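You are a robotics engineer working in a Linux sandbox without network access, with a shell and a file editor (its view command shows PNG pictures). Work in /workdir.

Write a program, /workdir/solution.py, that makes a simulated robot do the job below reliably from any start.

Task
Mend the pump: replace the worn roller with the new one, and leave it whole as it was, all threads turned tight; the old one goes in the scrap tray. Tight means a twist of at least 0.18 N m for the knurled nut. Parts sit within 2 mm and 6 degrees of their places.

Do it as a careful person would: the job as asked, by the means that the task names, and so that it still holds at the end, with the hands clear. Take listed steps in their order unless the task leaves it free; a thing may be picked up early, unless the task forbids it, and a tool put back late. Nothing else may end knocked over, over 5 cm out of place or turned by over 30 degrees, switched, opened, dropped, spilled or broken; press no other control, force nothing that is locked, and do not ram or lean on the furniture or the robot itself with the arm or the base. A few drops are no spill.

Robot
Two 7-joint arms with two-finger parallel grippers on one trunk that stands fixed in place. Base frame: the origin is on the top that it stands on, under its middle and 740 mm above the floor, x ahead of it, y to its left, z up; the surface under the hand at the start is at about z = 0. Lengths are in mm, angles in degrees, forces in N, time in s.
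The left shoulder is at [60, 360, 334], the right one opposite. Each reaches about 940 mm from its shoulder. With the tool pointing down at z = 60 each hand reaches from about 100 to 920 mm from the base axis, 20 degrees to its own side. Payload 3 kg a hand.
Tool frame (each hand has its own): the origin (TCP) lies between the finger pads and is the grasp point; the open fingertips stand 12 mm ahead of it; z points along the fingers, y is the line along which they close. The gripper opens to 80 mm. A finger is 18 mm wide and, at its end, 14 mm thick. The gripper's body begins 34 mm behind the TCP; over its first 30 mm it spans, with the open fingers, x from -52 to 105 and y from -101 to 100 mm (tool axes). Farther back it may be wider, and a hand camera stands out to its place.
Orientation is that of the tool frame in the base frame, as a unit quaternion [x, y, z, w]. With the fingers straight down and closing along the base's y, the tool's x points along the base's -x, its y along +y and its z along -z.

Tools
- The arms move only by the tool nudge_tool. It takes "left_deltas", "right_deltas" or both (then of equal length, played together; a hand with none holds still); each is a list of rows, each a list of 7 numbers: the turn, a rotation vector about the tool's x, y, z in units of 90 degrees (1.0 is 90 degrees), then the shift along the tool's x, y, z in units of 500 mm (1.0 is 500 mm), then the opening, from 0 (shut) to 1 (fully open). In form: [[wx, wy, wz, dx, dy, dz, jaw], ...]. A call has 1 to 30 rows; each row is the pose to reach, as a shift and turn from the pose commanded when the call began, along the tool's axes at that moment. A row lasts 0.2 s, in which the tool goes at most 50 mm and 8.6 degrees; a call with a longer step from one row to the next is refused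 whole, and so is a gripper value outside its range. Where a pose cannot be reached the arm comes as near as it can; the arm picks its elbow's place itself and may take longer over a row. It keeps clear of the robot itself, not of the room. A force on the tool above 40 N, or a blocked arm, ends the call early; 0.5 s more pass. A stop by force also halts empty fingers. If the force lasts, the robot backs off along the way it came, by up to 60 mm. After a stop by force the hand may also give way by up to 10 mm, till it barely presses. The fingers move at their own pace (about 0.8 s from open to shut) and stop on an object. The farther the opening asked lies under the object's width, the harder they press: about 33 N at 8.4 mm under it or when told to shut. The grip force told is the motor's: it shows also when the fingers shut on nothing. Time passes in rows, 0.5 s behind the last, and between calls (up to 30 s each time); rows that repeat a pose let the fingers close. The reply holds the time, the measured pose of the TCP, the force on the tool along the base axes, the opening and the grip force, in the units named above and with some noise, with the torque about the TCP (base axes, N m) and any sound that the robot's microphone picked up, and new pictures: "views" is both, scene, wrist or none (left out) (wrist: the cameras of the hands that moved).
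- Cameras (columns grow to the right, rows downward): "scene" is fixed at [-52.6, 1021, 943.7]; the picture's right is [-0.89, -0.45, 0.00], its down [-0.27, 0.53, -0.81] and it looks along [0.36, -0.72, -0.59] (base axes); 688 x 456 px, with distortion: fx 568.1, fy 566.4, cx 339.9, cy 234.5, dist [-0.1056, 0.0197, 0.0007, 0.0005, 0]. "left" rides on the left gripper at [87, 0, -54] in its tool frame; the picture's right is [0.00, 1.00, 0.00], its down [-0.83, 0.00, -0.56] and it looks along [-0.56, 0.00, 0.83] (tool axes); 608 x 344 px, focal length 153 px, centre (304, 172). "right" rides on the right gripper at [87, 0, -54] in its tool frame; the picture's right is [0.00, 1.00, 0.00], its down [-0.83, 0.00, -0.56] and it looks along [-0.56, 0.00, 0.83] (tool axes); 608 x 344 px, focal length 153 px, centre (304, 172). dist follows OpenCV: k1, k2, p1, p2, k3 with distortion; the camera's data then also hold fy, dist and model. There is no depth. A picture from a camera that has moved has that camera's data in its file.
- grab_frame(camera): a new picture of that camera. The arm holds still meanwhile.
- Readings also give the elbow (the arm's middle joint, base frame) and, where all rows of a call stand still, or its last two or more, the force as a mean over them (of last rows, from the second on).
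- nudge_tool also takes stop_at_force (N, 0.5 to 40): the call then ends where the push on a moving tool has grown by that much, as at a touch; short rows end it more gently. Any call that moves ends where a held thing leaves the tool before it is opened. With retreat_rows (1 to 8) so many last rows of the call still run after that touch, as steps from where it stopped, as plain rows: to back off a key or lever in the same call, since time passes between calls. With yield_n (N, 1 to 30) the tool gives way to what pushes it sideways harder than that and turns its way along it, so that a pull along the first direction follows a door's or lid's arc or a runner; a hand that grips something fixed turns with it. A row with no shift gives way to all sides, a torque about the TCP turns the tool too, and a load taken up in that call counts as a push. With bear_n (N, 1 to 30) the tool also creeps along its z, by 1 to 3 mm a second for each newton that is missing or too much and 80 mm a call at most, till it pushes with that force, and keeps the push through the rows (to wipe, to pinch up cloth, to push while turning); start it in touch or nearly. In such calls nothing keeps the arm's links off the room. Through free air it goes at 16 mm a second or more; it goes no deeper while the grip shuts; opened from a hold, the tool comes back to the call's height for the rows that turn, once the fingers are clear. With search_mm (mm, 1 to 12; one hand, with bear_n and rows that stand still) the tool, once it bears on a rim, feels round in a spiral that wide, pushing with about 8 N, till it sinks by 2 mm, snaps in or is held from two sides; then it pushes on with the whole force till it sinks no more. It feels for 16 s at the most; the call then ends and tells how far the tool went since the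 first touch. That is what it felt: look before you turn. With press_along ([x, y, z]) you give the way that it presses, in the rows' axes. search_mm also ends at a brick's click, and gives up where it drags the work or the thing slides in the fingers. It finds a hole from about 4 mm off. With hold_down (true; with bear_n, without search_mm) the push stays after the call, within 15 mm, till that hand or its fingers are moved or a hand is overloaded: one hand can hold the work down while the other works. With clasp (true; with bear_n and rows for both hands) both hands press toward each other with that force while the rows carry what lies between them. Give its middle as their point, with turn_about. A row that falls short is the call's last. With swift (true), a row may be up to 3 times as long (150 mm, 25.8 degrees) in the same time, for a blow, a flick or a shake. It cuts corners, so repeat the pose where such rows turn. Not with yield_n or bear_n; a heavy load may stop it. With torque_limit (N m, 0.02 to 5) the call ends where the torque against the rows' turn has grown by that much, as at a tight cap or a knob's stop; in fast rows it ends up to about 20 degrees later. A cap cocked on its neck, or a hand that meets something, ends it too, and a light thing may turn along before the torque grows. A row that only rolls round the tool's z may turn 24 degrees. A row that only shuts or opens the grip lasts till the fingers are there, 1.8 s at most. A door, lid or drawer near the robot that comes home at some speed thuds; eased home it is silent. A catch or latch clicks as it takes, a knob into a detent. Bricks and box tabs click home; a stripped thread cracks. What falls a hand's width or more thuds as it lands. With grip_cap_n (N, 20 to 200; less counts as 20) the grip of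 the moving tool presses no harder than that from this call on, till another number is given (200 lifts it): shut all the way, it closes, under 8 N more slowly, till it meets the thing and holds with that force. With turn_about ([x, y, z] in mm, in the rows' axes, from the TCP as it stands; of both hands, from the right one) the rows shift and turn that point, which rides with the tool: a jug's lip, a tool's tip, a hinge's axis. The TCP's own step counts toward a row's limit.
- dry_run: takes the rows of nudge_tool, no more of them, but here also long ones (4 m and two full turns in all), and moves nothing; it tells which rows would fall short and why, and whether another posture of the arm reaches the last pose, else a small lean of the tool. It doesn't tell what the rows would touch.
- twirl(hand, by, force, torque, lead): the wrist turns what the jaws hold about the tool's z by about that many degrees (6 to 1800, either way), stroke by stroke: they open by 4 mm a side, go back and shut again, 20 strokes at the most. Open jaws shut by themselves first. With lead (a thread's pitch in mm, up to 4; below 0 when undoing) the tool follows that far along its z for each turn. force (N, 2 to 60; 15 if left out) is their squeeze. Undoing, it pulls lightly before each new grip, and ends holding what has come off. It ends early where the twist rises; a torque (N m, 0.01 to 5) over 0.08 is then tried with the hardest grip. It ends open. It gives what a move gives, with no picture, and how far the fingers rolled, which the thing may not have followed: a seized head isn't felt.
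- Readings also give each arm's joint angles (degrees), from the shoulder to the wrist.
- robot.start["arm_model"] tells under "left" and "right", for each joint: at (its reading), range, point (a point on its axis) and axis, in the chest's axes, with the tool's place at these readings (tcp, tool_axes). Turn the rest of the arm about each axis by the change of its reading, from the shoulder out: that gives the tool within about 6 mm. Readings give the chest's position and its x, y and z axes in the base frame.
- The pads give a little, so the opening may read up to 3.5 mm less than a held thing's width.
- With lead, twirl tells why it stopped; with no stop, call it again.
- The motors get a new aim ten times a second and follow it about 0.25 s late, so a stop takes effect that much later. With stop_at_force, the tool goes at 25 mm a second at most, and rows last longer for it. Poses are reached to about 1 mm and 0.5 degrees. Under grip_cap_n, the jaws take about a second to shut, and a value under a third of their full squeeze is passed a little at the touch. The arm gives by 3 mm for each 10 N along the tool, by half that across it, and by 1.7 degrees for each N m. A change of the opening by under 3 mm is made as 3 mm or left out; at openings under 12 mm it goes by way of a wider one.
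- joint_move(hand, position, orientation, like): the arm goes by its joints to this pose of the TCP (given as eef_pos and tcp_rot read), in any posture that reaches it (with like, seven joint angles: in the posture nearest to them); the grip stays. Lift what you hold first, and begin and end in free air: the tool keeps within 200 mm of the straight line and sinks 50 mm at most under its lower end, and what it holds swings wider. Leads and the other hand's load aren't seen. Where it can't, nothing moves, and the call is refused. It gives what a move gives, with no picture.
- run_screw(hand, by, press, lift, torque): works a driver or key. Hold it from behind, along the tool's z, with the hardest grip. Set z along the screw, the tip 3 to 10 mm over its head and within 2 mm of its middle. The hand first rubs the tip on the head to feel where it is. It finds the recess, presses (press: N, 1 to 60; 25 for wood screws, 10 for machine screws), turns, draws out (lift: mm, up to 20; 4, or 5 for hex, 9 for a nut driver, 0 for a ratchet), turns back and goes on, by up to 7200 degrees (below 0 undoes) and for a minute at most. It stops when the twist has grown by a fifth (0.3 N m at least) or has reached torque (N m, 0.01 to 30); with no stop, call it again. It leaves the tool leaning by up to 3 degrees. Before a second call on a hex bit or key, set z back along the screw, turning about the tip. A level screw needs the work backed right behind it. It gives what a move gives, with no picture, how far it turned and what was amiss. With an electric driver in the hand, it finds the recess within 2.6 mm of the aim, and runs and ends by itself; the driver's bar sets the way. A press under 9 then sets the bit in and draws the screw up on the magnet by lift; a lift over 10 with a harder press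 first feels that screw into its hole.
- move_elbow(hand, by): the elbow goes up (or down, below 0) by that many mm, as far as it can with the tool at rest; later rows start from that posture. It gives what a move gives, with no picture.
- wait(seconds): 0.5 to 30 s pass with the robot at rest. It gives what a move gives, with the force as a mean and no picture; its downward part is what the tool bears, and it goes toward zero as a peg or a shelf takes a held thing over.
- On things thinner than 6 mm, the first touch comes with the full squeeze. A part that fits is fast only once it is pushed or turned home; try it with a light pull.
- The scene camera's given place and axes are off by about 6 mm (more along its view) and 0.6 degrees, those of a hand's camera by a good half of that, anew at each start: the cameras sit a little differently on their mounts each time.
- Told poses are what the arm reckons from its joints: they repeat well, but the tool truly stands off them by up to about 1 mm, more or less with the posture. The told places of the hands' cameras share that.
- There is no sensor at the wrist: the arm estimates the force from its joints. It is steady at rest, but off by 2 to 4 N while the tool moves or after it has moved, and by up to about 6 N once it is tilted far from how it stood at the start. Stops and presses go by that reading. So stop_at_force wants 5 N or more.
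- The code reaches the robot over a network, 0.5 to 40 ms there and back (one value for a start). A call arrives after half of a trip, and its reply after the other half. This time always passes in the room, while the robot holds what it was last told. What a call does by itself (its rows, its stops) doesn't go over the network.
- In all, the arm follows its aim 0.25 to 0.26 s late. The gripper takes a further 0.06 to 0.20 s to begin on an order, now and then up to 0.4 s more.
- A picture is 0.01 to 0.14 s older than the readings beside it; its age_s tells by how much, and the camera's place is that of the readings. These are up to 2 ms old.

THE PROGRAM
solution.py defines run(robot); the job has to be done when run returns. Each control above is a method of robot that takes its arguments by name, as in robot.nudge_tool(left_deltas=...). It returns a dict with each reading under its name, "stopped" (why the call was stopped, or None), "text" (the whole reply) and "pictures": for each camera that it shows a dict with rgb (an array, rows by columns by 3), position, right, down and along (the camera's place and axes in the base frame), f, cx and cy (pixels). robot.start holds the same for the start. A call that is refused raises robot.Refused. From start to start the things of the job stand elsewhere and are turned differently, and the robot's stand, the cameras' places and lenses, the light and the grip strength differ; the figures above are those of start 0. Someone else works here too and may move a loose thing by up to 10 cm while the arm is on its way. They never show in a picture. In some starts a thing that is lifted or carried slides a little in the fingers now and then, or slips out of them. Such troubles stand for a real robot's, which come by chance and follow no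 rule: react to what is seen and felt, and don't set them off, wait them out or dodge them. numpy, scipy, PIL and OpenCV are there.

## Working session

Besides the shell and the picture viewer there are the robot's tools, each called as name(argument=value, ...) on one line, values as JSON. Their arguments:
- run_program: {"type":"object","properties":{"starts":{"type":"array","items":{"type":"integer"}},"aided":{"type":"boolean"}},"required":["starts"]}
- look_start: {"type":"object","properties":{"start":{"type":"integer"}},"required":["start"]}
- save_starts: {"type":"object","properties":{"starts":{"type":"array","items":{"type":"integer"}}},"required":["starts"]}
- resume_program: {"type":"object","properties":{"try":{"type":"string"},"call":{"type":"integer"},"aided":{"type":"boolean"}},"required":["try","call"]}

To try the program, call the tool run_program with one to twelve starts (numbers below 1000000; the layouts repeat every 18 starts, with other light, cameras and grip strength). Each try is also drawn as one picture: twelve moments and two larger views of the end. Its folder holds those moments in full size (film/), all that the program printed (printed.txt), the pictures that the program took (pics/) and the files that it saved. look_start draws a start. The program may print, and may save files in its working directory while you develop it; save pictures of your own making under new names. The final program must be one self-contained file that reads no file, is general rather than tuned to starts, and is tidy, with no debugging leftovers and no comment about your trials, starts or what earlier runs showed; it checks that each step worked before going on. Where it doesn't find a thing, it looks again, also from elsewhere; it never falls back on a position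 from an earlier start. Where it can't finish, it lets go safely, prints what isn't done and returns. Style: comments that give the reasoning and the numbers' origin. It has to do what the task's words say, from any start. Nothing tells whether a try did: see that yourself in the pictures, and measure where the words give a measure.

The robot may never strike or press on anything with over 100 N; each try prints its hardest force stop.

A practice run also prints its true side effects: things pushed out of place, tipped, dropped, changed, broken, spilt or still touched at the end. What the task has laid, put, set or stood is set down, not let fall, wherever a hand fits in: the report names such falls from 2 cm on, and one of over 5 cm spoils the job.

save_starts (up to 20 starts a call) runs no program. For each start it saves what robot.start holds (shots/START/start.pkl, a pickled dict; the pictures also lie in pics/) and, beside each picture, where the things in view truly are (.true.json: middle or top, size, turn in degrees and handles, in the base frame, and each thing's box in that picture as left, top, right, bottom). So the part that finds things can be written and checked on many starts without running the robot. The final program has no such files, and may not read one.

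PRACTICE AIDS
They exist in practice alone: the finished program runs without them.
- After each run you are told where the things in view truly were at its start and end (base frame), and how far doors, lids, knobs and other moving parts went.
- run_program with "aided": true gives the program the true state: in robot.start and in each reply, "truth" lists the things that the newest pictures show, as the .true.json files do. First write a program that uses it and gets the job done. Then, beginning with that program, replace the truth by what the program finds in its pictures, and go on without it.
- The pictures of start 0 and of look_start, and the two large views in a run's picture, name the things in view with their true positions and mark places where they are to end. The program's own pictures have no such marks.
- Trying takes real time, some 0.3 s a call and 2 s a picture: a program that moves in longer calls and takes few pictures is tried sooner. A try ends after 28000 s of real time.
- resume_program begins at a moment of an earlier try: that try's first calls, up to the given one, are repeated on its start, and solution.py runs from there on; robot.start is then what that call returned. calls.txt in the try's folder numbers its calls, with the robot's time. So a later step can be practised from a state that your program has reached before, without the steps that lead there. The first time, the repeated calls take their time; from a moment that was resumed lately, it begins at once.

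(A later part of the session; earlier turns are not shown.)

```bash
cd /workdir && cat src/30_vision.py
```

```text
# ------------------------------------------------------------------ pictures

class Mount:
    """How a hand camera truly sits (a small shift and turn of its told pose) and tints."""

    def __init__(self):
        self.error = np.zeros(6)
        self.known = False
        self.table_colour = None


def gripper_solids(gap):
    """The fingers and the gripper's body in the tool frame, as they block the camera's view."""
    solids = [box(-18, 18, -102, 102, -90, -36)]
    for side in (-1, 1):
        for x, near, far, z0, z1 in ((9, 0, 15, -10, 12), (10, 5, 21, -22, -8), (11, 6, 28, -36, -20)):
            y0, y1 = sorted((side * (gap / 2 + near), side * (gap / 2 + far)))
            solids.append(box(-x, x, y0, y1, z0, z1))
    return solids


class View:
    """One hand-camera picture, with the poses of the camera and the tool."""

    def __init__(self, picture, mount, tool, gap):
        self.rgb = cv2.GaussianBlur(np.asarray(picture["rgb"], np.float32), (0, 0), 0.5)
        axes = np.array([picture["right"], picture["down"], picture["along"]], float).T
        self.told = Pose(picture["position"], Rotation.from_matrix(axes).as_matrix())
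        self.f, self.centre = picture["f"], np.array([picture["cx"], picture["cy"]], float) - 0.5
        self.mount, self.tool, self.gripper = mount, tool, gripper_solids(gap)

    def camera(self, error=None):
        return self.told @ Pose().nudged(self.mount.error if error is None else error)

    def from_tool(self):
        """The same view with the tool frame as its world, for what the fingers hold."""
        view = copy.copy(self)
        view.told, view.tool = self.tool.inverse() @ self.told, Pose()
        return view

    def project(self, points, camera=None):
        camera = camera or self.camera()
        local = (np.asarray(points, float) - camera.p) @ camera.R
        return self.centre + self.f * local[..., :2] / np.maximum(local[..., 2:], 1.0)

    def on_plane(self, pixels, z):
        """Where the rays through these pixels meet the level plane at height z."""
        camera = self.camera()
        slopes = (np.asarray(pixels, float) - self.centre) / self.f
        rays = np.concatenate([slopes, np.ones(slopes.shape[:-1] + (1,))], -1) @ camera.R.T
        return camera.p + rays * (z - camera.p[2]) / np.minimum(rays[..., 2:], -1e-3)

    def sees(self, points, things=(), margin=4):
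        """Which points are in the picture and not behind the gripper or the (shape, pose) things."""
        points = np.asarray(points, float).reshape(-1, 3)
        camera, pixels = self.camera(), self.project(points)
        height, width = self.rgb.shape[:2]
        clear = ((points - camera.p) @ camera.R[:, 2] > 20) & (pixels >= margin).all(1)
        clear &= (pixels[:, 0] < width - margin) & (pixels[:, 1] < height - margin)
        slack = 0.8 if self.mount.known else 4.0
        for shape, pose, grow in [(self.gripper, self.tool, slack)] + [(s, p, -0.3) for s, p in things]:
            back = pose.inverse()
            local, eye = back(points), back(camera.p)
            for solid in shape:
                if solid.planes is not None and clear.any():
                    clear[clear] = ~solid.hides(local[clear], eye, grow)
        return clear

    def colours(self, pixels):
        """The colours at these pixel places, interpolated."""
        pixels = np.asarray(pixels, np.float32)
        flat = pixels.reshape(-1, 2)
        padded = np.resize(flat, (len(flat) // 512 + 1, 512, 2))
        found = cv2.remap(self.rgb, padded, None, cv2.INTER_CUBIC, borderMode=cv2.BORDER_REPLICATE)
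        return found.reshape(-1, 3)[:len(flat)].reshape(pixels.shape[:-1] + (3,))

    def tints(self):
        """Per pixel how much lighter, greener and warmer than the table it is, as logarithms.

        Ratios to the table's own colour are free of the camera's cast, and the last
        two also of shadows. The table fills most of the work area in a camera's first view.
        """
        if self.mount.table_colour is None:
            spots = grid(100, 450, -350, 450, 10).reshape(-1, 3)
            colours = np.log(self.colours(self.project(spots[self.sees(spots)])).clip(0) + 4)
            self.mount.table_colour = np.median(colours - colours[:, 1:2], 0) + np.median(colours[:, 1])
        r, g, b = np.moveaxis(np.log(cv2.GaussianBlur(self.rgb, (0, 0), 1.0) + 4) - self.mount.table_colour, 2, 0)
        return (r + g + b) / 3, g - (r + b) / 2, r - b

    def open_pixels(self, things, z):
        """A mask of the pixels that show the plane at height z past the gripper and the things."""
        height, width = self.rgb.shape[:2]
        pixels = np.stack(np.meshgrid(np.arange(1, width, 3), np.arange(1, height, 3)), -1)
        points = self.on_plane(pixels, z)
        clear = self.sees(points, things).reshape(points.shape[:2]) & (np.abs(points[..., :2]) < 900).all(2)
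        return cv2.resize(clear.astype(np.uint8), (width, height), interpolation=cv2.INTER_NEAREST) > 0


# -------------------------------------------------------------- edge fitting

def outline(view, shape, pose, others=()):
    """The edge samples of a shape that this view shows, in the shape's frame."""
    eye = pose.inverse()(view.camera().p)
    rows = np.vstack([np.zeros((0, 12))] + [r for solid in shape for r in solid.edges(eye)])
    return rows[view.sees(pose(rows[:, :3]), [(shape, pose), *others])]


def edge_profiles(view, rows, pose, reach):
    """The colour step across each sample, at half-pixel offsets up to `reach` either way."""
    pixels = view.project(pose(rows[:, :3]))
    along = unit(view.project(pose(rows[:, :3] + 0.1 * rows[:, 3:6])) - pixels)
    normals = along[:, ::-1] * (1, -1)
    outward = view.project(pose(rows[:, :3] + 0.1 * rows[:, 6:9])) - pixels
    normals *= np.where((normals * outward).sum(1) < 0, -1, 1)[:, None]
    offsets = np.arange(-2 * reach - 2, 2 * reach + 3) / 2
    places = pixels[:, None] + offsets[None, :, None] * normals[:, None]
    colour = sum(view.colours(places + k * along[:, None]) for k in (-0.8, 0, 0.8)) / 3
    steps = colour[:, :-4] - colour[:, 4:]
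    grey = steps.mean(2, keepdims=True)
    size = np.sqrt(3 * grey[..., 0] ** 2 + 4 * ((steps - grey) ** 2).sum(2))
    signed = np.einsum("nkc,nc->nk", steps, rows[:, 9:])
    return pixels, normals, offsets[2:-2], np.where(rows[:, 9:].any(1)[:, None], signed, size)


def match_edges(view, rows, pose, reach):
    """For each sample the edge found next to it: pixel, normal and weight (0 for none)."""
    pixels, normals, offsets, steps = edge_profiles(view, rows, pose, reach)
    middle = steps[:, 1:-1]
    peaks = (middle >= steps[:, :-2]) & (middle > steps[:, 2:]) & (middle > 0)
    # A near edge beats a stronger one at the end of the search.
    liking = np.sqrt(np.abs(middle)) * np.exp(-(offsets[1:-1] / reach) ** 2) * peaks
    index, k = np.arange(len(rows)), liking.argmax(1) + 1
    before, top, after = (steps[index, k + d] for d in (-1, 0, 1))
    shift = offsets[k] + 0.25 * (before - after) / np.minimum(before - 2 * top + after, -1e-6)
    # Steps under 6 grey levels are grain; from 30 on an edge counts fully.
    weight = np.clip((top - 6) / 24, 0, 1) * (liking.max(1) > 0)
    return pixels + np.clip(shift, -reach, reach)[:, None] * normals, normals, weight


LEVEL = (30, 30, 0, 0, 0, 20)        # a thing that stands level: x, y and yaw are open
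ROUND = (30, 30, 0, 0, 0, 0)         # the same where its yaw does not show
MOUNT = (4, 4, 4, 0.4, 0.4, 0.4)     # a hand camera's mounting error, as the task gives it


def fit(views, shape, pose, spread=LEVEL, others=(), reaches=(5, 3, 2, 2), mount=None):
    """Moves a shape until its outline lies on the edges in the views.

    `spread` tells how far each of x, y, z and the three turns may be off (0 holds it).
    With `mount`, that camera's error is fitted too. Returns the pose and the share
    of the outline that was found within a pixel.
    """
    spread = np.array(spread, float)
    free, start, step = spread > 0, pose, np.zeros(6)
    for reach in reaches:
        matches = []
        for view in views:
            rows = outline(view, shape, pose, others)
            if len(rows):
                matches.append((view, rows[:, :3], *match_edges(view, rows, pose, reach)))
        if sum((m[4] > 0).sum() for m in matches) < 8:
            return pose, 0.0

        def misses(x):
            step[free] = x[:free.sum()]
            trial, error = start.nudged(step), x[free.sum():] if mount else None
            return np.concatenate([((view.project(trial(points), view.camera(error)) - found) * normals).sum(1)
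                                   for view, points, found, normals, _ in matches])

        # Gauss-Newton with Cauchy weights; neighbouring samples share their errors,
        # so each counts as good to about a pixel against the spreads.
        weights = np.concatenate([m[4] for m in matches])
        prior = 1 / np.r_[spread[free], MOUNT if mount else ()] ** 2
        x = np.r_[step[free], mount.error if mount else ()]
        miss = misses(x)
        slopes = np.array([(misses(x + 0.01 * e) - miss) / 0.01 for e in np.eye(len(x))]).reshape(-1, len(miss)).T
        change = np.zeros(len(x))
        for scale in np.geomspace(reach, 0.2 * reach, 6):
            w = weights / (1 + ((miss + slopes @ change) / scale) ** 2)
            change = -np.linalg.solve(slopes.T @ (slopes * w[:, None]) + np.diag(prior),
                                      slopes.T @ (w * miss) + prior * x)
        miss = misses(x + change)
        pose = start.nudged(step)
        if mount:
            mount.error = (x + change)[free.sum():]
    return pose, float(np.mean((np.abs(miss) < 1.0) & (weights > 0.1)))
```

```bash
cd /workdir && cat src/40_models.py src/50_scene.py
```

```text
# -------------------------------------------------------- the pump and parts

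# Sizes are the pump's own, measured on pictures of it. The pump's frame has its origin on
# the table under the rotor, x along the bridge, and the label and worn roller towards -y.
# A part's frame has its origin at the foot of its axis.
PINS = [24 * turn("z", angle)[:2, 0] for angle in (-90, 30, 150)]
STUD_X, STUD_TOP, PIN_TOP, DECK = 66.0, 129.0, 106.0, 64.5
TRAY_FLOOR = 4.0


def nut_shape(x=0.0, y=0.0, z=0.0):
    return [cylinder(x, y, 12.55, z + 6.2, z + 18, DARK), cylinder(x, y, 8, z, z + 6.2, DARK),
            Mark(x, y, 3.1, z + 18, DARK)]


def bridge_shape(x=0.0, y=0.0, z=0.0):
    return [box(x - 77.9, x + 77.9, y - 14.9, y + 14.9, z, z + 8, 12.6, ANY, spacing=3),
            cylinder(x, y, 13.43, z + 8, z + 24, YELLOW), Mark(x, y, 8.32, z + 24, ANY),
            *(Mark(x + s * STUD_X, y, 3.4, z + 8, ANY, spacing=1.0) for s in (-1, 1))]


def plate_shape(x=0.0, y=0.0, z=0.0):
    holes = [(x + px, y + py) for px, py in PINS]
    return [Prism(holes, 7.5, z, z + 4.6, RED), cylinder(x, y, 7.75, z + 4.6, z + 24.4, RED),
            *(Mark(*hole, 3.0, z + 4.6, RED, inward=True, spacing=1.0) for hole in holes)]


def roller_shape(x=0.0, y=0.0, z=0.0):
    return [cylinder(x, y, 10.5, z, z + 26, ANY, spacing=1.5, crease=True),
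            Mark(x, y, 3.3, z + 26, DARK, spacing=1.0), Mark(x, y, 3.3, z, DARK, side=-1, spacing=1.0)]


def pump_shape():
    """What stays on the pump: housing, rotor, track, hose, posts, studs, pins, two good rollers."""
    solids = [box(-100, 100, -70, 70, 4, DECK, 3, ANY, spacing=5, foot=False),
              cylinder(0, 0, 35.4, DECK, 76.15, ANY, spacing=3, foot=False),
              Mark(0, 0, 49.9, 86.9, BLUE, arc=(3, 177), spacing=3),
              Mark(0, 0, 42.3, 86.9, BLUE, arc=(3, 177), spacing=3, inward=True),
              cylinder(*PINS[0], 2.83, 76, PIN_TOP, ANY, foot=False)]
    for side, pin in zip((1, -1), PINS[1:]):
        solids += [Hose([(side * 39.6, y, 83.1) for y in np.linspace(-45, 0, 16)], 3.7, YELLOW),
                   cylinder(side * STUD_X, 0, 6.9, DECK, 108.6, ANY, foot=False),
                   cylinder(side * STUD_X, 0, 2.92, 108.6, 127, ANY, foot=False),
                   cylinder(*pin, 10.5, 76, 102, ANY, foot=False, crease=True)]
    return solids


def tray_shape():
    return [box(-60, 60, -45, 45, 26, 30, 9, RED, spacing=4), box(-57, 57, -42, 42, 0, 26, 9, RED, spacing=4)]


# What each thing looks like next to the table, from the (light, green, warm) tints.
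def is_table(light, green, warm):
    return (green > -0.016) & (green < 0.05) & (np.abs(warm) < 0.08)


def is_white(light, green, warm):
    return (green < -0.016) & (green > -0.1) & (np.abs(warm) < 0.15)


def is_black(light, green, warm):
    return (light < -0.6) & (green < -0.01) & (np.abs(warm) < 0.25)


def is_red(light, green, warm):
    return (green < -0.25) & (warm > 0.5)


def is_brass(light, green, warm):
    return (green > 0.08) & (warm > 0.58)


def is_brown(light, green, warm):
    return (np.abs(green + 0.05) < 0.15) & (warm > 0.45)


def is_blue(light, green, warm):
    return warm < -0.25


# ------------------------------------------------------------------- finding

def patches(view, looks, area, z, things=(), alone=False):
    """Where patches of a colour lie on the plane at height z, if they cover about `area` mm².

    With `alone`, only those that have mostly table round them.
    """
    tints, shown = view.tints(), view.open_pixels(things, z)
    mask = cv2.morphologyEx((looks(*tints) & shown).astype(np.uint8), cv2.MORPH_CLOSE, np.ones((3, 3)))
    table = is_table(*tints)
    count, labels, stats, _ = cv2.connectedComponentsWithStats(mask)
    found = []
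    for label in np.flatnonzero(stats[1:, cv2.CC_STAT_AREA] >= 10) + 1:
        patch = (labels == label).astype(np.uint8)
        hull = cv2.convexHull(view.on_plane(cv2.findNonZero(patch)[:, 0], z)[:, :2].astype(np.float32))
        # Half hidden it shows less; seen from the side or with its shadow, a few times more.
        if not 0.25 * area < cv2.contourArea(hull) < 5 * area:
            continue
        border = (cv2.dilate(patch, np.ones((17, 17))) > cv2.dilate(patch, np.ones((5, 5)))) & shown
        if not alone or (table & border).sum() > 0.6 * border.sum():
            found.append(np.r_[cv2.minAreaRect(hull)[0], z])
    return found


def likeness(view, shape, pose, others):
    """A quick score of how much edge lies within three pixels of the shape's outline."""
    rows = outline(view, shape, pose, others)
    if len(rows) < 12:
        return 0.0
    _, _, offsets, steps = edge_profiles(view, rows, pose, 3)
    return float((np.clip(steps / 40, 0, 1) * np.exp(-(offsets / 4) ** 2)).max(1).mean())


def best_fit(view, shape, guesses, spread, others=(), tries=3):
    """Fits the shape from the likeliest of the guessed poses. Returns the best pose and its share."""
    ranked = sorted(guesses, key=lambda pose: -likeness(view, shape, pose, others))
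    fits = [fit([view], shape, pose, spread, others, reaches=(7, 5, 3, 2, 2)) for pose in ranked[:tries]]
    return max(fits, key=lambda result: result[1], default=(None, 0.0))


def shown_share(view, shape, pose, others=()):
    """How much of a shape's outline this view shows."""
    eye = pose.inverse()(view.camera().p)
    return len(outline(view, shape, pose, others)) / sum(len(r) for solid in shape for r in solid.edges(eye))


# ---------------------------------------------------------------- the things

class Thing:
    """Something on the table, and how it is recognised.

    `marks` lists its telltale patches: colour test, area in mm², and the patch's middle in the
    thing's frame. `period` is the turn after which it looks the same again (0: it is round).
    `trust` is the share of its outline that has to be found, and `spread` is as for `fit`.
    """

    def __init__(self, name, shape, marks, period, trust, spread=None):
        self.name, self.shape, self.marks, self.period, self.trust = name, shape, marks, period, trust
        self.spread = spread or (LEVEL if period else ROUND)
        self.solids = shape()
        self.pose = None

    def ways_to_lie(self):
        """For each way that it may lie now: its poses on the table at all turns that differ, and their spread."""
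        return [([Pose.level(0, 0, 0, yaw) for yaw in range(0, self.period or 1, 8)], self.spread)]

    def follow(self, view, others):
        """Refits it where it was last seen. Returns the share of its outline found there, or 0 if it is gone."""
        pose, share = fit([view], self.solids, self.pose, self.spread if is_upright(self.pose) else LEVEL, others)
        if share < self.trust:
            return 0.0
        self.pose = pose
        return share

    def search(self, view, others, places, least):
        """Tries it at the places that a function finds for its marks. Tells whether it fits one by that share."""
        results = []
        for looks, area, mark in self.marks:
            for point in places(looks, area, mark[2]):
                for poses, spread in self.ways_to_lie():
                    guesses = [Pose(point - pose(mark) * (1, 1, 0)) @ pose for pose in poses]
                    results.append(best_fit(view, self.solids, guesses, spread, others))
        results = [r for r in results if r[1] >= least and shown_share(view, self.solids, r[0], others) > 0.4]
        if results:
            pose = max(results, key=lambda result: result[1])[0]
            # Of the turns that look alike, keep the one nearest to how it stood.
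            if self.period and self.pose is not None and is_upright(pose):
                spin = self.pose.yaw - pose.yaw
                pose = pose @ Pose.level(0, 0, 0, spin - wrap(spin, self.period))
            self.pose = pose
        return bool(results)


# The hand can pitch this far before the camera, or the back of the gripper, meets the table.
PITCH_DOWN, PITCH_UP = -22.0, 50.0


class Part(Thing):
    """A loose part of the pump.

    It is held `grip` mm over its foot, where it is `width` wide, and taken with the fingers
    `opening` apart. `half` is half its footprint, across and along the line of closing.
    Its foot belongs at `seat` on the pump, and is threaded onto its pins or studs at `entry`.
    After a fall it may lie tipped about its x by one of `tilts`, and is then held at `waist`.
    """

    def __init__(self, name, shape, marks, period, trust, grip, width, opening, half, seat, entry, tilts, waist):
        super().__init__(name, shape, marks, period, trust)
        self.grip, self.width, self.opening, self.half = grip, width, opening, half
        self.seat, self.entry, self.tilts, self.waist = Pose(seat), entry, tilts, waist
        self.hull = np.vstack([lifted(s.xy, z) for s in self.solids if s.planes is not None for z in (s.z0, s.z1)])
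        self.mounted = True
        self.lift = 0.0         # how far over its seat it is while mounted
        self.fallen = False     # whether it may lie tipped
        self.held = None        # its pose in the tool frame while it is in the fingers

    def resting(self, R):
        """Its pose, turned like this, with its lowest point on the table."""
        return Pose(-(self.hull @ R.T)[:, 2].min() * UP, R)

    def settled(self, pose):
        """How it comes to lie when it is let go at this pose, touching what is under it."""
        tilt = min((0, *self.tilts), key=lambda tilt: abs(tilt - pose.tilt))
        return Pose.level(*pose.p[:2], pose(self.hull)[:, 2].min(), pose.yaw) @ self.resting(turn("x", -tilt))

    def ways_to_lie(self):
        ways = super().ways_to_lie()
        for tilt in self.tilts if self.fallen else ():
            rest = self.resting(turn("x", -tilt))
            ways.append(([Pose.level(0, 0, 0, yaw) @ rest for yaw in range(0, 360, 10)], LEVEL))
        return ways

    def grasp(self, yaw=90.0, pitch=0.0):
        """The tool's pose in the part's frame. At 90 the fingers close along the part's x."""
        return hand_pose((0, 0, self.grip), yaw, pitch)

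    def tipped_grasps(self, pose):
        """Tool poses on the part lying tipped, each with how far the hand can then turn it toward upright."""
        point = pose((0, 0, self.waist))
        # The corners of the fingertips are 15 mm from the TCP.
        point[2] = max(point[2], pose(self.hull)[:, 2].min() + 17)
        return ([(hand_pose(point, pose.yaw + 90, pitch), pitch - PITCH_DOWN) for pitch in (PITCH_UP, 25, 0)]
                + [(hand_pose(point, pose.yaw - 90, pitch), PITCH_UP - pitch) for pitch in (PITCH_DOWN, 0)])


def make_parts():
    nuts = [Part(f"knurled nut {i + 1}", nut_shape, [(is_black, 550, (0, 0, 12))], 0, 0.55,
                 grip=17, width=25, opening=42, half=(13, 13), seat=(x, 0, 117), entry=STUD_TOP,
                 tilts=(54, 90, 180), waist=12)
            for i, x in enumerate((-STUD_X, STUD_X))]
    bridge = Part("bridge", bridge_shape, [(is_brass, 600, (0, 0, 18))], 180, 0.55,
                  grip=22, width=27.5, opening=45, half=(15, 78), seat=(0, 0, 109), entry=STUD_TOP,
                  tilts=(93,), waist=23)
    plate = Part("roller plate", plate_shape, [(is_red, 2000, (0, 0, 5))], 120, 0.55,
                 grip=22, width=15, opening=32, half=(32, 32), seat=(0, 0, 102), entry=PIN_TOP,
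                 tilts=(121,), waist=23)
    # The rollers are held at their very top: any lower, the gripper's body would meet the studs.
    roller = dict(grip=25, width=20.5, opening=35, half=(11, 11), seat=(*PINS[0], 76), entry=PIN_TOP,
                  tilts=(90,), waist=17)
    worn = Part("worn roller", roller_shape, [(is_brown, 450, (0, 0, 15))], 0, 0.6, **roller)
    new = Part("new roller", roller_shape, [(is_white, 450, (0, 0, 18))], 0, 0.65, **roller)
    new.mounted = False
    return nuts, bridge, plate, worn, new


# The pump stands level, but the arm's own errors make it seem a little raised or tilted.
STANDING = (30, 30, 1.5, 0.3, 0.3, 20)
CELL = 10
FLOOR = grid(0, 700, -600, 600, CELL)


def is_over(thing, point, half):
    """Whether a point lies over a rectangle round a thing's middle."""
    return bool(np.all(np.abs(thing.pose.inverse()(point)[:2]) < half))


class Scene:
    """Where everything is, and which of the table is free."""

    def __init__(self):
        self.nuts, self.bridge, self.plate, self.worn, self.new = make_parts()
        self.parts = [*self.nuts, self.bridge, self.plate, self.worn, self.new]
        self.pump = Thing("pump", pump_shape, [(is_brass, 600, (0, 0, 128)), (is_blue, 2500, (0, 28, 85))],
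                          360, 0.6, STANDING)
        self.tray = Thing("scrap tray", tray_shape, [(is_red, 10800, (0, 0, 20))], 180, 0.6)
        self.free = np.zeros(FLOOR.shape[:2], bool)
        self.set_mounted(self.worn, True)

    def set_mounted(self, part, mounted):
        """Notes that a part has come off the pump or gone onto it."""
        part.mounted = mounted
        self.pump.solids = pump_shape() + [s for p in self.parts if p.mounted for s in p.shape(*p.seat.p)]

    def standing(self):
        """The things that stand on the table by themselves, as far as they have been found."""
        loose = [part for part in self.parts if not part.mounted and part.held is None]
        return [thing for thing in (self.pump, self.tray, *loose) if thing.pose is not None]

    def others(self, view, but=None):
        """The (shape, pose) of all that may hide a thing in a view. The open tray hides next to nothing."""
        things = [(t.solids, t.pose) for t in self.standing() if t not in (but, self.tray)]
        return things + [(p.solids, view.tool @ p.held) for p in self.parts if p.held is not None and p is not but]

    def track(self, thing, view):
        """Finds a thing in a view: where it was, or else wherever it has been moved to or has fallen."""
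        others, fallen = self.others(view, thing), thing in self.parts and thing.fallen
        share = 0.0 if thing.pose is None else thing.follow(view, others)
        if share and not fallen:
            return True

        def places(looks, area, z):
            # The white roller is told from other white by the table round it.
            for point in patches(view, looks, area, z, others, alone=thing is self.new):
                yield point * (1, 1, 0) + TRAY_FLOOR * UP * (fallen and is_over(self.tray, point, (55, 40)))
            for point in patches(view, looks, area, DECK + z, others) if fallen else ():
                if is_over(self.pump, point, (100, 70)):
                    yield point - z * UP

        return thing.search(view, others, places, max(thing.trust, share + 0.04)) or share > 0

    def update(self, view):
        """Keeps up with the two big things, as far as a view shows the place where they were."""
        seen = []
        for thing in (self.pump, self.tray):
            if thing.pose is None or shown_share(view, thing.solids, thing.pose, self.others(view, thing)) > 0.4:
                seen += [thing] if self.track(thing, view) else []
        return seen

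    def table_in(self, view):
        """Which floor cells a view shows at all, and which of them as bare table."""
        points = FLOOR.reshape(-1, 3)
        shown = view.sees(points, self.others(view))
        table = cv2.medianBlur(is_table(*view.tints()).astype(np.uint8), 5)
        columns, rows = np.round(view.project(points[shown])).astype(int).T
        bare = np.zeros(len(points), bool)
        bare[shown] = table[rows, columns] > 0
        return shown.reshape(self.free.shape), bare.reshape(self.free.shape)

    def map_table(self, view):
        """Adds what a view from high up shows as table, or as taken by a known thing, to the free cells."""
        known = self.table_in(view)[1].astype(np.uint8)
        for thing in self.standing():
            outlines = [thing.pose(lifted(s.xy, 0)) for s in thing.solids if s.planes is not None]
            cells = np.round((np.vstack(outlines) - FLOOR[0, 0])[:, 1::-1] / CELL).astype(np.int32)
            taken = cv2.fillConvexPoly(np.zeros_like(known), cv2.convexHull(cells), 1)
            known |= cv2.dilate(taken, np.ones((7, 7)))
        self.free |= cv2.morphologyEx(known, cv2.MORPH_OPEN, np.ones((3, 3))) > 0

    def obstacles(self, but=None):
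        """Points on top of everything that the hand has to keep off."""
        points = []
        for thing in self.standing():
            if thing is not but:
                points += [thing.pose(solid.rim()) for solid in thing.solids]
        # What was never seen as table is taken for the leaflet. That leans away from the robot, rising by
        # at most 2 mm for each mm up to 265. Its sides are sheer, and up to 20 degrees off the x axis.
        taken = cv2.morphologyEx((~self.free).astype(np.uint8), cv2.MORPH_OPEN, np.ones((3, 3)))
        depth = np.zeros(taken.shape)
        for row in range(1, len(taken)):
            depth[row] = (depth[row - 1] + CELL) * taken[row]
        height = np.minimum(2 * cv2.dilate(depth, np.ones((3, 11))), 270)
        near = cv2.dilate(taken, np.ones((3, 5))) > 0
        points.append(np.c_[FLOOR[near][:, :2], height[near]])
        # The camera post and the arms' pedestals.
        for x, y, radius in ((0, 0, 50), (60, 360, 105), (60, -360, 105)):
            points += [lifted(ring([(x, y)], radius, 10)[0], z) for z in (60, 200)]
        return np.vstack(points)


def clearance(tool, opening, obstacles, load=None):
    """The least distance between the hand, come down to this pose, and the obstacles.

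    The hand is a few boxes (x0, x1, y0, y1, front) that reach back without end: fingertips,
    knuckles, body, cable, camera, wrist. Heights are known best, so room ahead counts threefold.
    """
    half = opening / 2
    boxes = [(-10, 10, -half - 15, half + 15, 12), (-11, 11, -half - 28, half + 28, -10), (-30, 30, -102, 102, -34),
             (-52, 0, -40, 40, -45), (0, 106, -20, 20, -38), (-90, 90, -90, 90, -105)]
    if load is not None:
        boxes.append((-load.half[0], load.half[0], -load.half[1], load.half[1], load.grip))
    near = obstacles[np.abs(obstacles[:, :2] - tool.p[:2]).max(1) < 160 + 3 * lean_of(tool)]
    # A leaning hand passes under the top of what is tall, and would meet its side.
    if lean_of(tool) > 10:
        near = np.vstack([near[near[:, 2] > drop] - drop * UP for drop in range(0, 270, 30)])
    x, y, z = tool.inverse()(near).T
    return min(np.max([x0 - x, x - x1, y0 - y, y - y1, 3 * (z - front)], 0).min(initial=99.0)
               for x0, x1, y0, y1, front in boxes)
```

```bash
cd /workdir && cat src/60_arm.py; cat dev/hooks.py dev/inj_tumble.py
```

```text
# ---------------------------------------------------------------------- arms

class Trouble(Exception):
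    """A step could not be done."""


class Lost(Trouble):
    """A part has slipped out of the fingers, or is not where they shut."""


class Refused(Trouble):
    """The robot would not take an order."""


# From the robot's arm model: the links' lengths, the angles by which their offsets bend them,
# and the wrist's place behind the TCP and beside the tool's axis.
SHOULDER_Z, UPPER_ARM, FOREARM, UPPER_BEND, FORE_BEND = 334.0, 326.6, 392.8, 14.63, 12.13
WRIST_BACK, WRIST_ASIDE = 207.0, 88.0
# With the tool pointing down the elbow meets its stops at 300 and 807 mm from the shoulder. The last
# joint turns 164 degrees either way from its middle at -45. Plans leave some of both unused.
NEAR, FAR = 315.0, 785.0
ROLL_MIDDLE, ROLL_RANGE = -45.0, 135.0
SQUEEZE = 50.0      # N; the parts are all metal or solid plastic


def wrist(tool):
    return tool((0, 0, -WRIST_BACK))


class Arm:
    """One arm: its latest readings, and moves to poses of the base frame."""

    def __init__(self, robot, side):
        self.robot, self.side = robot, side
        self.sign = 1 if side == "left" else -1
        self.shoulder = np.array([60.0, 360.0 * self.sign, 0.0])
        self.mount = Mount()
        self.load = None
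        self.read(robot.start)
        self.opening = min(self.gap, 80.0)

    def read(self, reply):
        side = self.side
        self.pose = Pose(reply[f"{side}_eef_pos"], Rotation.from_quat(reply[f"{side}_tcp_rot"]).as_matrix())
        self.gap = reply[f"{side}_finger_gap"]
        self.joints = reply[f"{side}_joint angles"]

    def call(self, tool, **arguments):
        try:
            reply = getattr(self.robot, tool)(**arguments)
        except self.robot.Refused as refusal:
            raise Refused(f"the robot refused {tool}: {refusal}") from refusal
        self.read(reply)
        if self.load is not None and ("left the tool" in (reply["stopped"] or "") or not self.holds(self.load)):
            raise Lost(f"the {self.load.name} slipped out of the fingers")
        return reply

    def holds(self, part):
        # The pads give by up to 3.5 mm.
        return -4.5 < self.gap - part.width < 3

    def look(self):
        picture = self.robot.grab_frame(camera=self.side)["pictures"][self.side]
        return View(picture, self.mount, self.pose, self.gap)

    # ------------------------------------------------------------- reach

    def polar(self, point):
        return heading(point - self.shoulder), flat_distance(point, self.shoulder)

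    def margin(self, *points):
        """How far inside the arm's reach the worst of the points lies."""
        return min(min(radius - NEAR, FAR - radius) for _, radius in map(self.polar, points))

    def within_reach(self, tool):
        """The pose moved toward or away from the shoulder as far as needed, and kept off the other one."""
        azimuth, radius = self.polar(wrist(tool))
        farthest = WRIST_ASIDE + np.sqrt((FAR - WRIST_ASIDE) ** 2 - (wrist(tool)[2] - SHOULDER_Z) ** 2)
        out = turn("z", azimuth)[:, 0]
        point = tool.p + (np.clip(radius, NEAR, farthest) - radius) * out
        while flat_distance(point, self.shoulder * (1, -1, 1)) < 250:
            point = point - 10 * out
        return Pose(point, tool.R)

    def roll(self, tool):
        """How far from its middle the last joint would stand with the tool at this pose."""
        return wrap(self.sign * (hand_yaw(tool) - self.polar(tool.p)[0]) - ROLL_MIDDLE)

    def easy_yaw(self, point):
        return self.polar(point)[0] + self.sign * ROLL_MIDDLE

    def strain(self, tool):
        """A cost for planning: a few points for a roll of the wrist, many beyond the arm's range."""
        roll = abs(self.roll(tool))
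        # The sixth joint ends at -33, and pointing the tool back at the shoulder takes from it.
        inward = -np.degrees(np.arcsin(tool.R[:, 2] @ turn("z", self.polar(tool.p)[0])[:, 0]))
        beyond = max(-self.margin(wrist(tool)), 0) + max(inward - self.posture(tool)[5] - 25, 0)
        return roll / 20 + 100 * (roll > ROLL_RANGE) + 3 * beyond

    def posture(self, tool):
        """The joint angles for a pose with the elbow straight up, where it is clear of everything."""
        azimuth, radius = self.polar(wrist(tool))
        out, up = radius - WRIST_ASIDE, wrist(tool)[2] - SHOULDER_Z
        span = np.hypot(out, up)

        def corner(a, b, opposite):
            return np.degrees(np.arccos(np.clip((a * a + b * b - opposite ** 2) / (2 * a * b), -1, 1)))

        shoulder = heading((up, out)) - corner(UPPER_ARM, span, FOREARM) - UPPER_BEND
        elbow = 180 + UPPER_BEND + FORE_BEND - corner(UPPER_ARM, FOREARM, span)
        return [-self.sign * azimuth, shoulder, 0, elbow, 0, 180 - shoulder - elbow, self.roll(tool) + ROLL_MIDDLE]

    # ------------------------------------------------------------- moves

    def path(self, goal, step):
        """Poses up to the goal: round the shoulder, and turning the way that the last joint allows."""
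        start = self.pose
        (azimuth, radius), (last_azimuth, last_radius) = self.polar(start.p), self.polar(goal.p)
        swing, stretch, rise = last_azimuth - azimuth, last_radius - radius, goal.p[2] - start.p[2]
        spin = wrap(hand_yaw(goal) - hand_yaw(start))
        roll = self.joints[6] - ROLL_MIDDLE + self.sign * (spin - swing)
        spin += self.sign * (wrap(roll) - roll)
        lean = Rotation.from_matrix(start.R.T @ turn("z", -spin) @ goal.R).as_rotvec()
        length = np.linalg.norm([np.radians(swing) * max(radius, last_radius), stretch, rise])
        count = int(max(length / step, (abs(spin) + np.degrees(np.linalg.norm(lean))) / 8)) + 1
        return [Pose(self.shoulder + turn("z", azimuth + t * swing) @ (radius + t * stretch, 0, start.p[2] + t * rise),
                     turn("z", t * spin) @ start.R @ Rotation.from_rotvec(t * lean).as_matrix())
                for t in np.arange(1, count + 1) / count]

    def nudge(self, steps, **options):
        """One call of nudge_tool, from rows of a turn in degrees and a shift in mm."""
        rows = [[*np.divide(spin, 90), *np.divide(shift, 500), self.opening / 80] for spin, shift in steps]
        return self.call("nudge_tool", views="none", **{f"{self.side}_deltas": np.array(rows).tolist()}, **options)

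    def play(self, poses, **options):
        """Runs through the poses, from the measured one on. Tells whether a force stopped it."""
        base = self.pose
        for first in range(0, len(poses), 30):
            steps = [base.inverse() @ pose for pose in poses[first:first + 30]]
            reply = self.nudge([(Rotation.from_matrix(s.R).as_rotvec(degrees=True), s.p) for s in steps], **options)
            if reply["stopped"]:
                return True
            if "out of reach" in reply["text"]:
                break
            base = base @ steps[-1]
        return False

    def is_at(self, goal, mm, degrees):
        return np.linalg.norm(self.pose.p - goal.p) < mm and angle_between(self.pose, goal) < degrees

    def move(self, goal, step=45.0):
        """A short move through free air."""
        for _ in range(3):
            if self.play(self.path(goal, step) + [goal]):
                raise Trouble(f"the {self.side} hand met something on its way")
            if self.is_at(goal, 6, 3):
                return
            self.call("move_elbow", hand=self.side, by=300)
        raise Trouble(f"the {self.side} arm does not reach {np.round(goal.p)}")

    def swing(self, goal):
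        """A long move. It goes by the joints, since long turns by rows swing the elbow aside."""
        try:
            reply = self.call("joint_move", hand=self.side, position=goal.p.tolist(),
                              orientation=Rotation.from_matrix(goal.R).as_quat().tolist(),
                              like=[float(angle) for angle in self.posture(goal)])
        except Refused:
            return self.move(goal)
        if reply["stopped"]:
            raise Trouble(f"the {self.side} arm met something on its way")

    def circle(self, azimuth):
        """Goes round the shoulder to an azimuth: over the leaflet, and well under the shelf on the wall."""
        start = self.polar(self.pose.p)[0]
        for angle in np.linspace(start, azimuth, int(abs(azimuth - start) / 60) + 2)[1:]:
            point = self.shoulder + turn("z", angle) @ (460, 0, 380)
            self.swing(hand_pose(point, self.easy_yaw(point)))

    def park(self, work):
        """Turns the shoulder's narrow back to the work, which leaves the other arm the most room."""
        self.circle(self.sign * np.clip(self.sign * heading(self.shoulder - work) % 360, 90, 155))

    def settle(self, goal, mm=0.8):
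        """Takes out the last millimetre by which the arm misses a pose."""
        for _ in range(3):
            if self.is_at(goal, mm, mm):
                return
            self.play([goal, goal])

    def feel(self, goal, step=5.0, force=8.0):
        """A slow move that ends at a touch. Tells whether there was one."""
        return self.play(self.path(goal, step), stop_at_force=force)

    def twist(self, degrees, pitch, **options):
        """Turns a hand with this pitch about the upright through its TCP. Tells why that stopped, if it did."""
        axis = hand_pose((0, 0, 0), 0, pitch).R[2]
        count = int(abs(degrees) / (8 if pitch else 18)) + 1
        return self.nudge([(axis * degrees * (i + 1) / count, np.zeros(3)) for i in range(count)], **options)["stopped"]

    def set_fingers(self, opening):
        self.load, self.opening = None, opening
        self.play([self.pose] * 2, grip_cap_n=SQUEEZE)


# ======================= development hooks (not part of the final program)
import pickle as _pickle, time as _time, traceback as _tb, os as _os
np.set_printoptions(suppress=True, precision=1, linewidth=250)
_log = open('log.txt', 'w'); _depth = [0]; _now = [0.0, 0]; _views = {}
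def _say(*a): print(f'{_now[1]:3d} {_now[0]:6.1f}', ' ' * _depth[0], *a, file=_log, flush=True)
def _fmt(v):
    if isinstance(v, Pose): return f'[{v.p[0]:.1f} {v.p[1]:.1f} {v.p[2]:.1f} y{v.yaw:.1f} t{v.tilt:.1f}]'
    if isinstance(v, Thing): return v.name
    if isinstance(v, View): return f'view{getattr(v, "n", "")}'
    if isinstance(v, (float, np.floating)): return f'{v:.2f}'
    if isinstance(v, (tuple, list)): return '(' + ' '.join(_fmt(x) for x in v[:4]) + ')'
    if isinstance(v, Arm): return v.side
    if callable(v): return ''
    return str(v)
def _trace(cls, name, enter=True, extra=None):
    f = getattr(cls, name)
    def g(self, *a, **k):
        if enter: _say(name, *map(_fmt, a))
        _depth[0] += 1
        try: r = f(self, *a, **k)
        except Trouble as e:
            if not hasattr(e, 'said'): _say('!!', type(e).__name__, e); e.said = 1
            raise
        finally: _depth[0] -= 1
        if extra: _say('=', name, extra(self, r, *a))
        elif r is not None and not isinstance(r, View): _say('=', name, _fmt(r))
        return r
    setattr(cls, name, g)
_last = {}
_fit0 = fit
def fit(views, shape, pose, *a, **k):
    r = _fit0(views, shape, pose, *a, **k); _last['fit'] = r; return r
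_quiet = ('serves', 'steps', 'turn_nut', 'persist', 'rise', 'best_arm', 'lean_for', 'tool_for', 'stroke', 'regrip', 'use', 'over_pump', 'travel', 'observe', 'lookouts', 'place_of', 'turns_at_pump', 'nut_grasp', 'mend', 'note_held', 'measure_hold', 'calibrate', 'choose_arm')
for _n, _f in list(vars(Job).items()):
    if callable(_f) and not _n.startswith(('_', 'plan_')) and _n not in _quiet: _trace(Job, _n)
_trace(Job, 'calibrate', True, lambda s, r: f'{s.arm.side} {np.round(s.arm.mount.error,2).tolist()} {_fmt(s.scene.pump.pose)} {_last["fit"][1]:.2f}')
_trace(Job, 'measure_hold', False, lambda s, r, p, v: f'{_fmt(v)} {p.name} grip-point {p.held((0,0,p.grip))} axis {p.held.R[:,2]*57.3} yaw {hand_yaw(p.held.inverse()):.1f} {_last["fit"][1]:.2f}')
_trace(Thing, 'follow', False, lambda s, r, v, *a: f'{s.name} {_fmt(v)} {_fmt(_last["fit"])}')
_trace(Thing, 'search', False, lambda s, r, v, *a: f'{s.name} {_fmt(v)} {r} {_fmt(s.pose)} ' + ' '.join(_cands))
_cands = []
_best0 = best_fit
def best_fit(*a, **k):
    r = _best0(*a, **k)
    if r[0] is not None: _cands.append(f'{r[0].p[0]:.0f},{r[0].p[1]:.0f},{r[0].p[2]:.0f}/t{r[0].tilt:.0f}:{r[1]:.2f}')
    return r
_search0 = Thing.search
def _search(self, *a):
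    _cands.clear(); return _search0(self, *a)
Thing.search = _search
_look0 = Arm.look
def _look(self):
    v = _look0(self); v.n = _now[1]; _views[v.n] = v; return v
Arm.look = _look
class _Proxy:
    def __init__(s, robot, replay=None, upto=0):
        s.robot, s.Refused, s.rec, s.replay, s.upto = robot, robot.Refused, open('record.pkl', 'wb'), replay, upto
        s.start = replay[0][2] if replay else robot.start
        s.keep('start', {}, s.start)
    def keep(s, name, kw, r):
        r = dict(r); r['pictures'] = {c: {**p, 'rgb': cv2.imencode('.png', np.asarray(p['rgb']))[1]} for c, p in (r.get('pictures') or {}).items() if name != 'start'}
        _pickle.dump((name, kw, r), s.rec); s.rec.flush()
    def __getattr__(s, name):
        def call(**kw):
            _now[1] += 1
            if _now[1] <= s.upto:
                n0, k0, r = s.replay[_now[1]]
                if n0 != name: raise SystemExit(f'replay diverges at {_now[1]}: {n0} != {name}')
            else:
                try: r = getattr(s.robot, name)(**kw)
                except s.Refused as e: _say('REFUSED', name, kw.get('position'), str(e)[:200]); _pickle.dump((name, kw, {'refused': str(e), 'pictures': {}}), s.rec); raise
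            if 'refused' in r: raise s.Refused(r['refused'])
            s.keep(name, kw, r); _now[0] = r.get('time_s', _now[0])
            if r.get('truth') and name == 'grab_frame':
                _say('T', '; '.join(f"{t['name']} {t.get('centre')} {t.get('yaw')} {t.get('tilt','')}" for t in r['truth'] if t['name'] not in ('leaflet',)))
            if name != 'grab_frame':
                side = kw.get('hand') or ('left' if 'left_deltas' in kw else 'right')
                more = ' | '.join(l for l in r['text'].split('\n') if not l.startswith(('left_', 'right_', 'chest', 'time_s')) and 'joints allow' not in l and 'stops so far' not in l)
                if name == 'move_elbow': more = ''
                opts = {k: v for k, v in kw.items() if k not in ('views', 'hand') and 'deltas' not in k}
                R = Rotation.from_quat(r[side + '_tcp_rot']).as_matrix()
                _say('.', name[:5], side[0], len(kw.get(side + '_deltas', [])), ' '.join(f'{k[:4]}={v}' for k, v in opts.items() if k != 'grip_cap_n' and not isinstance(v, list)), np.array(r[side + '_eef_pos']), f'y{hand_yaw(Pose(R=R)):.1f} t{180-Pose(R=R).tilt:.1f}',
                     'F', np.array(r[side + '_ft_force']), f"Tz {r[side+'_torque'][2]:.2f} g {r[side+'_finger_gap']}/{r[side+'_grasp_force']:.0f}", 'q', np.round(r[side + '_joint angles']).astype(int)[[0, 2, 3, 4, 6] if name == 'joint_move' else [2, 3, 4, 6]], more[:260])
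            return r
        return call
def _load(path):
    out = []
    with open(path, 'rb') as f:
        while True:
            try: n, k, r = _pickle.load(f)
            except (EOFError, _pickle.UnpicklingError): return out
            for p in r['pictures'].values(): p['rgb'] = cv2.imdecode(p['rgb'], -1)
            out.append((n, k, r))
#INJECT
_run0 = run
_RESUME = None
def run(robot):
    t = _time.process_time()
    try: _run0(_Proxy(robot, *((_load(_RESUME[0]), _RESUME[1]) if _RESUME else ())))
    except Exception:
        _say(_tb.format_exc()); print('CRASH', _tb.format_exc()[-300:])
    _say('END cpu', round(_time.process_time() - t))
_dropped = set(); _bring0 = Job.bring
def _bring(self, part, *a):
    _bring0(self, part, *a)
    if part.name in _dropped: return
    _dropped.add(part.name); arm = self.arm
    rng = np.random.default_rng(int(abs(arm.robot.start['left_eef_pos'][0] * 10)) + len(_dropped))
    spot = self.free_spot(part, arm, self.scene.pump.pose.p, [])
    self.travel(at_height(spot, HOVER))
    pitch = rng.choice([0, 40, 50, 60, 70, -40]); z = rng.uniform(90, 150)
    goal = hand_pose((*spot.p[:2], z), hand_yaw(spot), pitch)
    if arm.strain(goal) > 10 or clearance(goal, 60, self.scene.obstacles()) < 5: goal = at_height(spot, z)
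    arm.move(goal); _say('DROP', part.name, _fmt(goal))
    arm.set_fingers(60)
    raise Lost('dropped on purpose')
Job.bring = _bring
```

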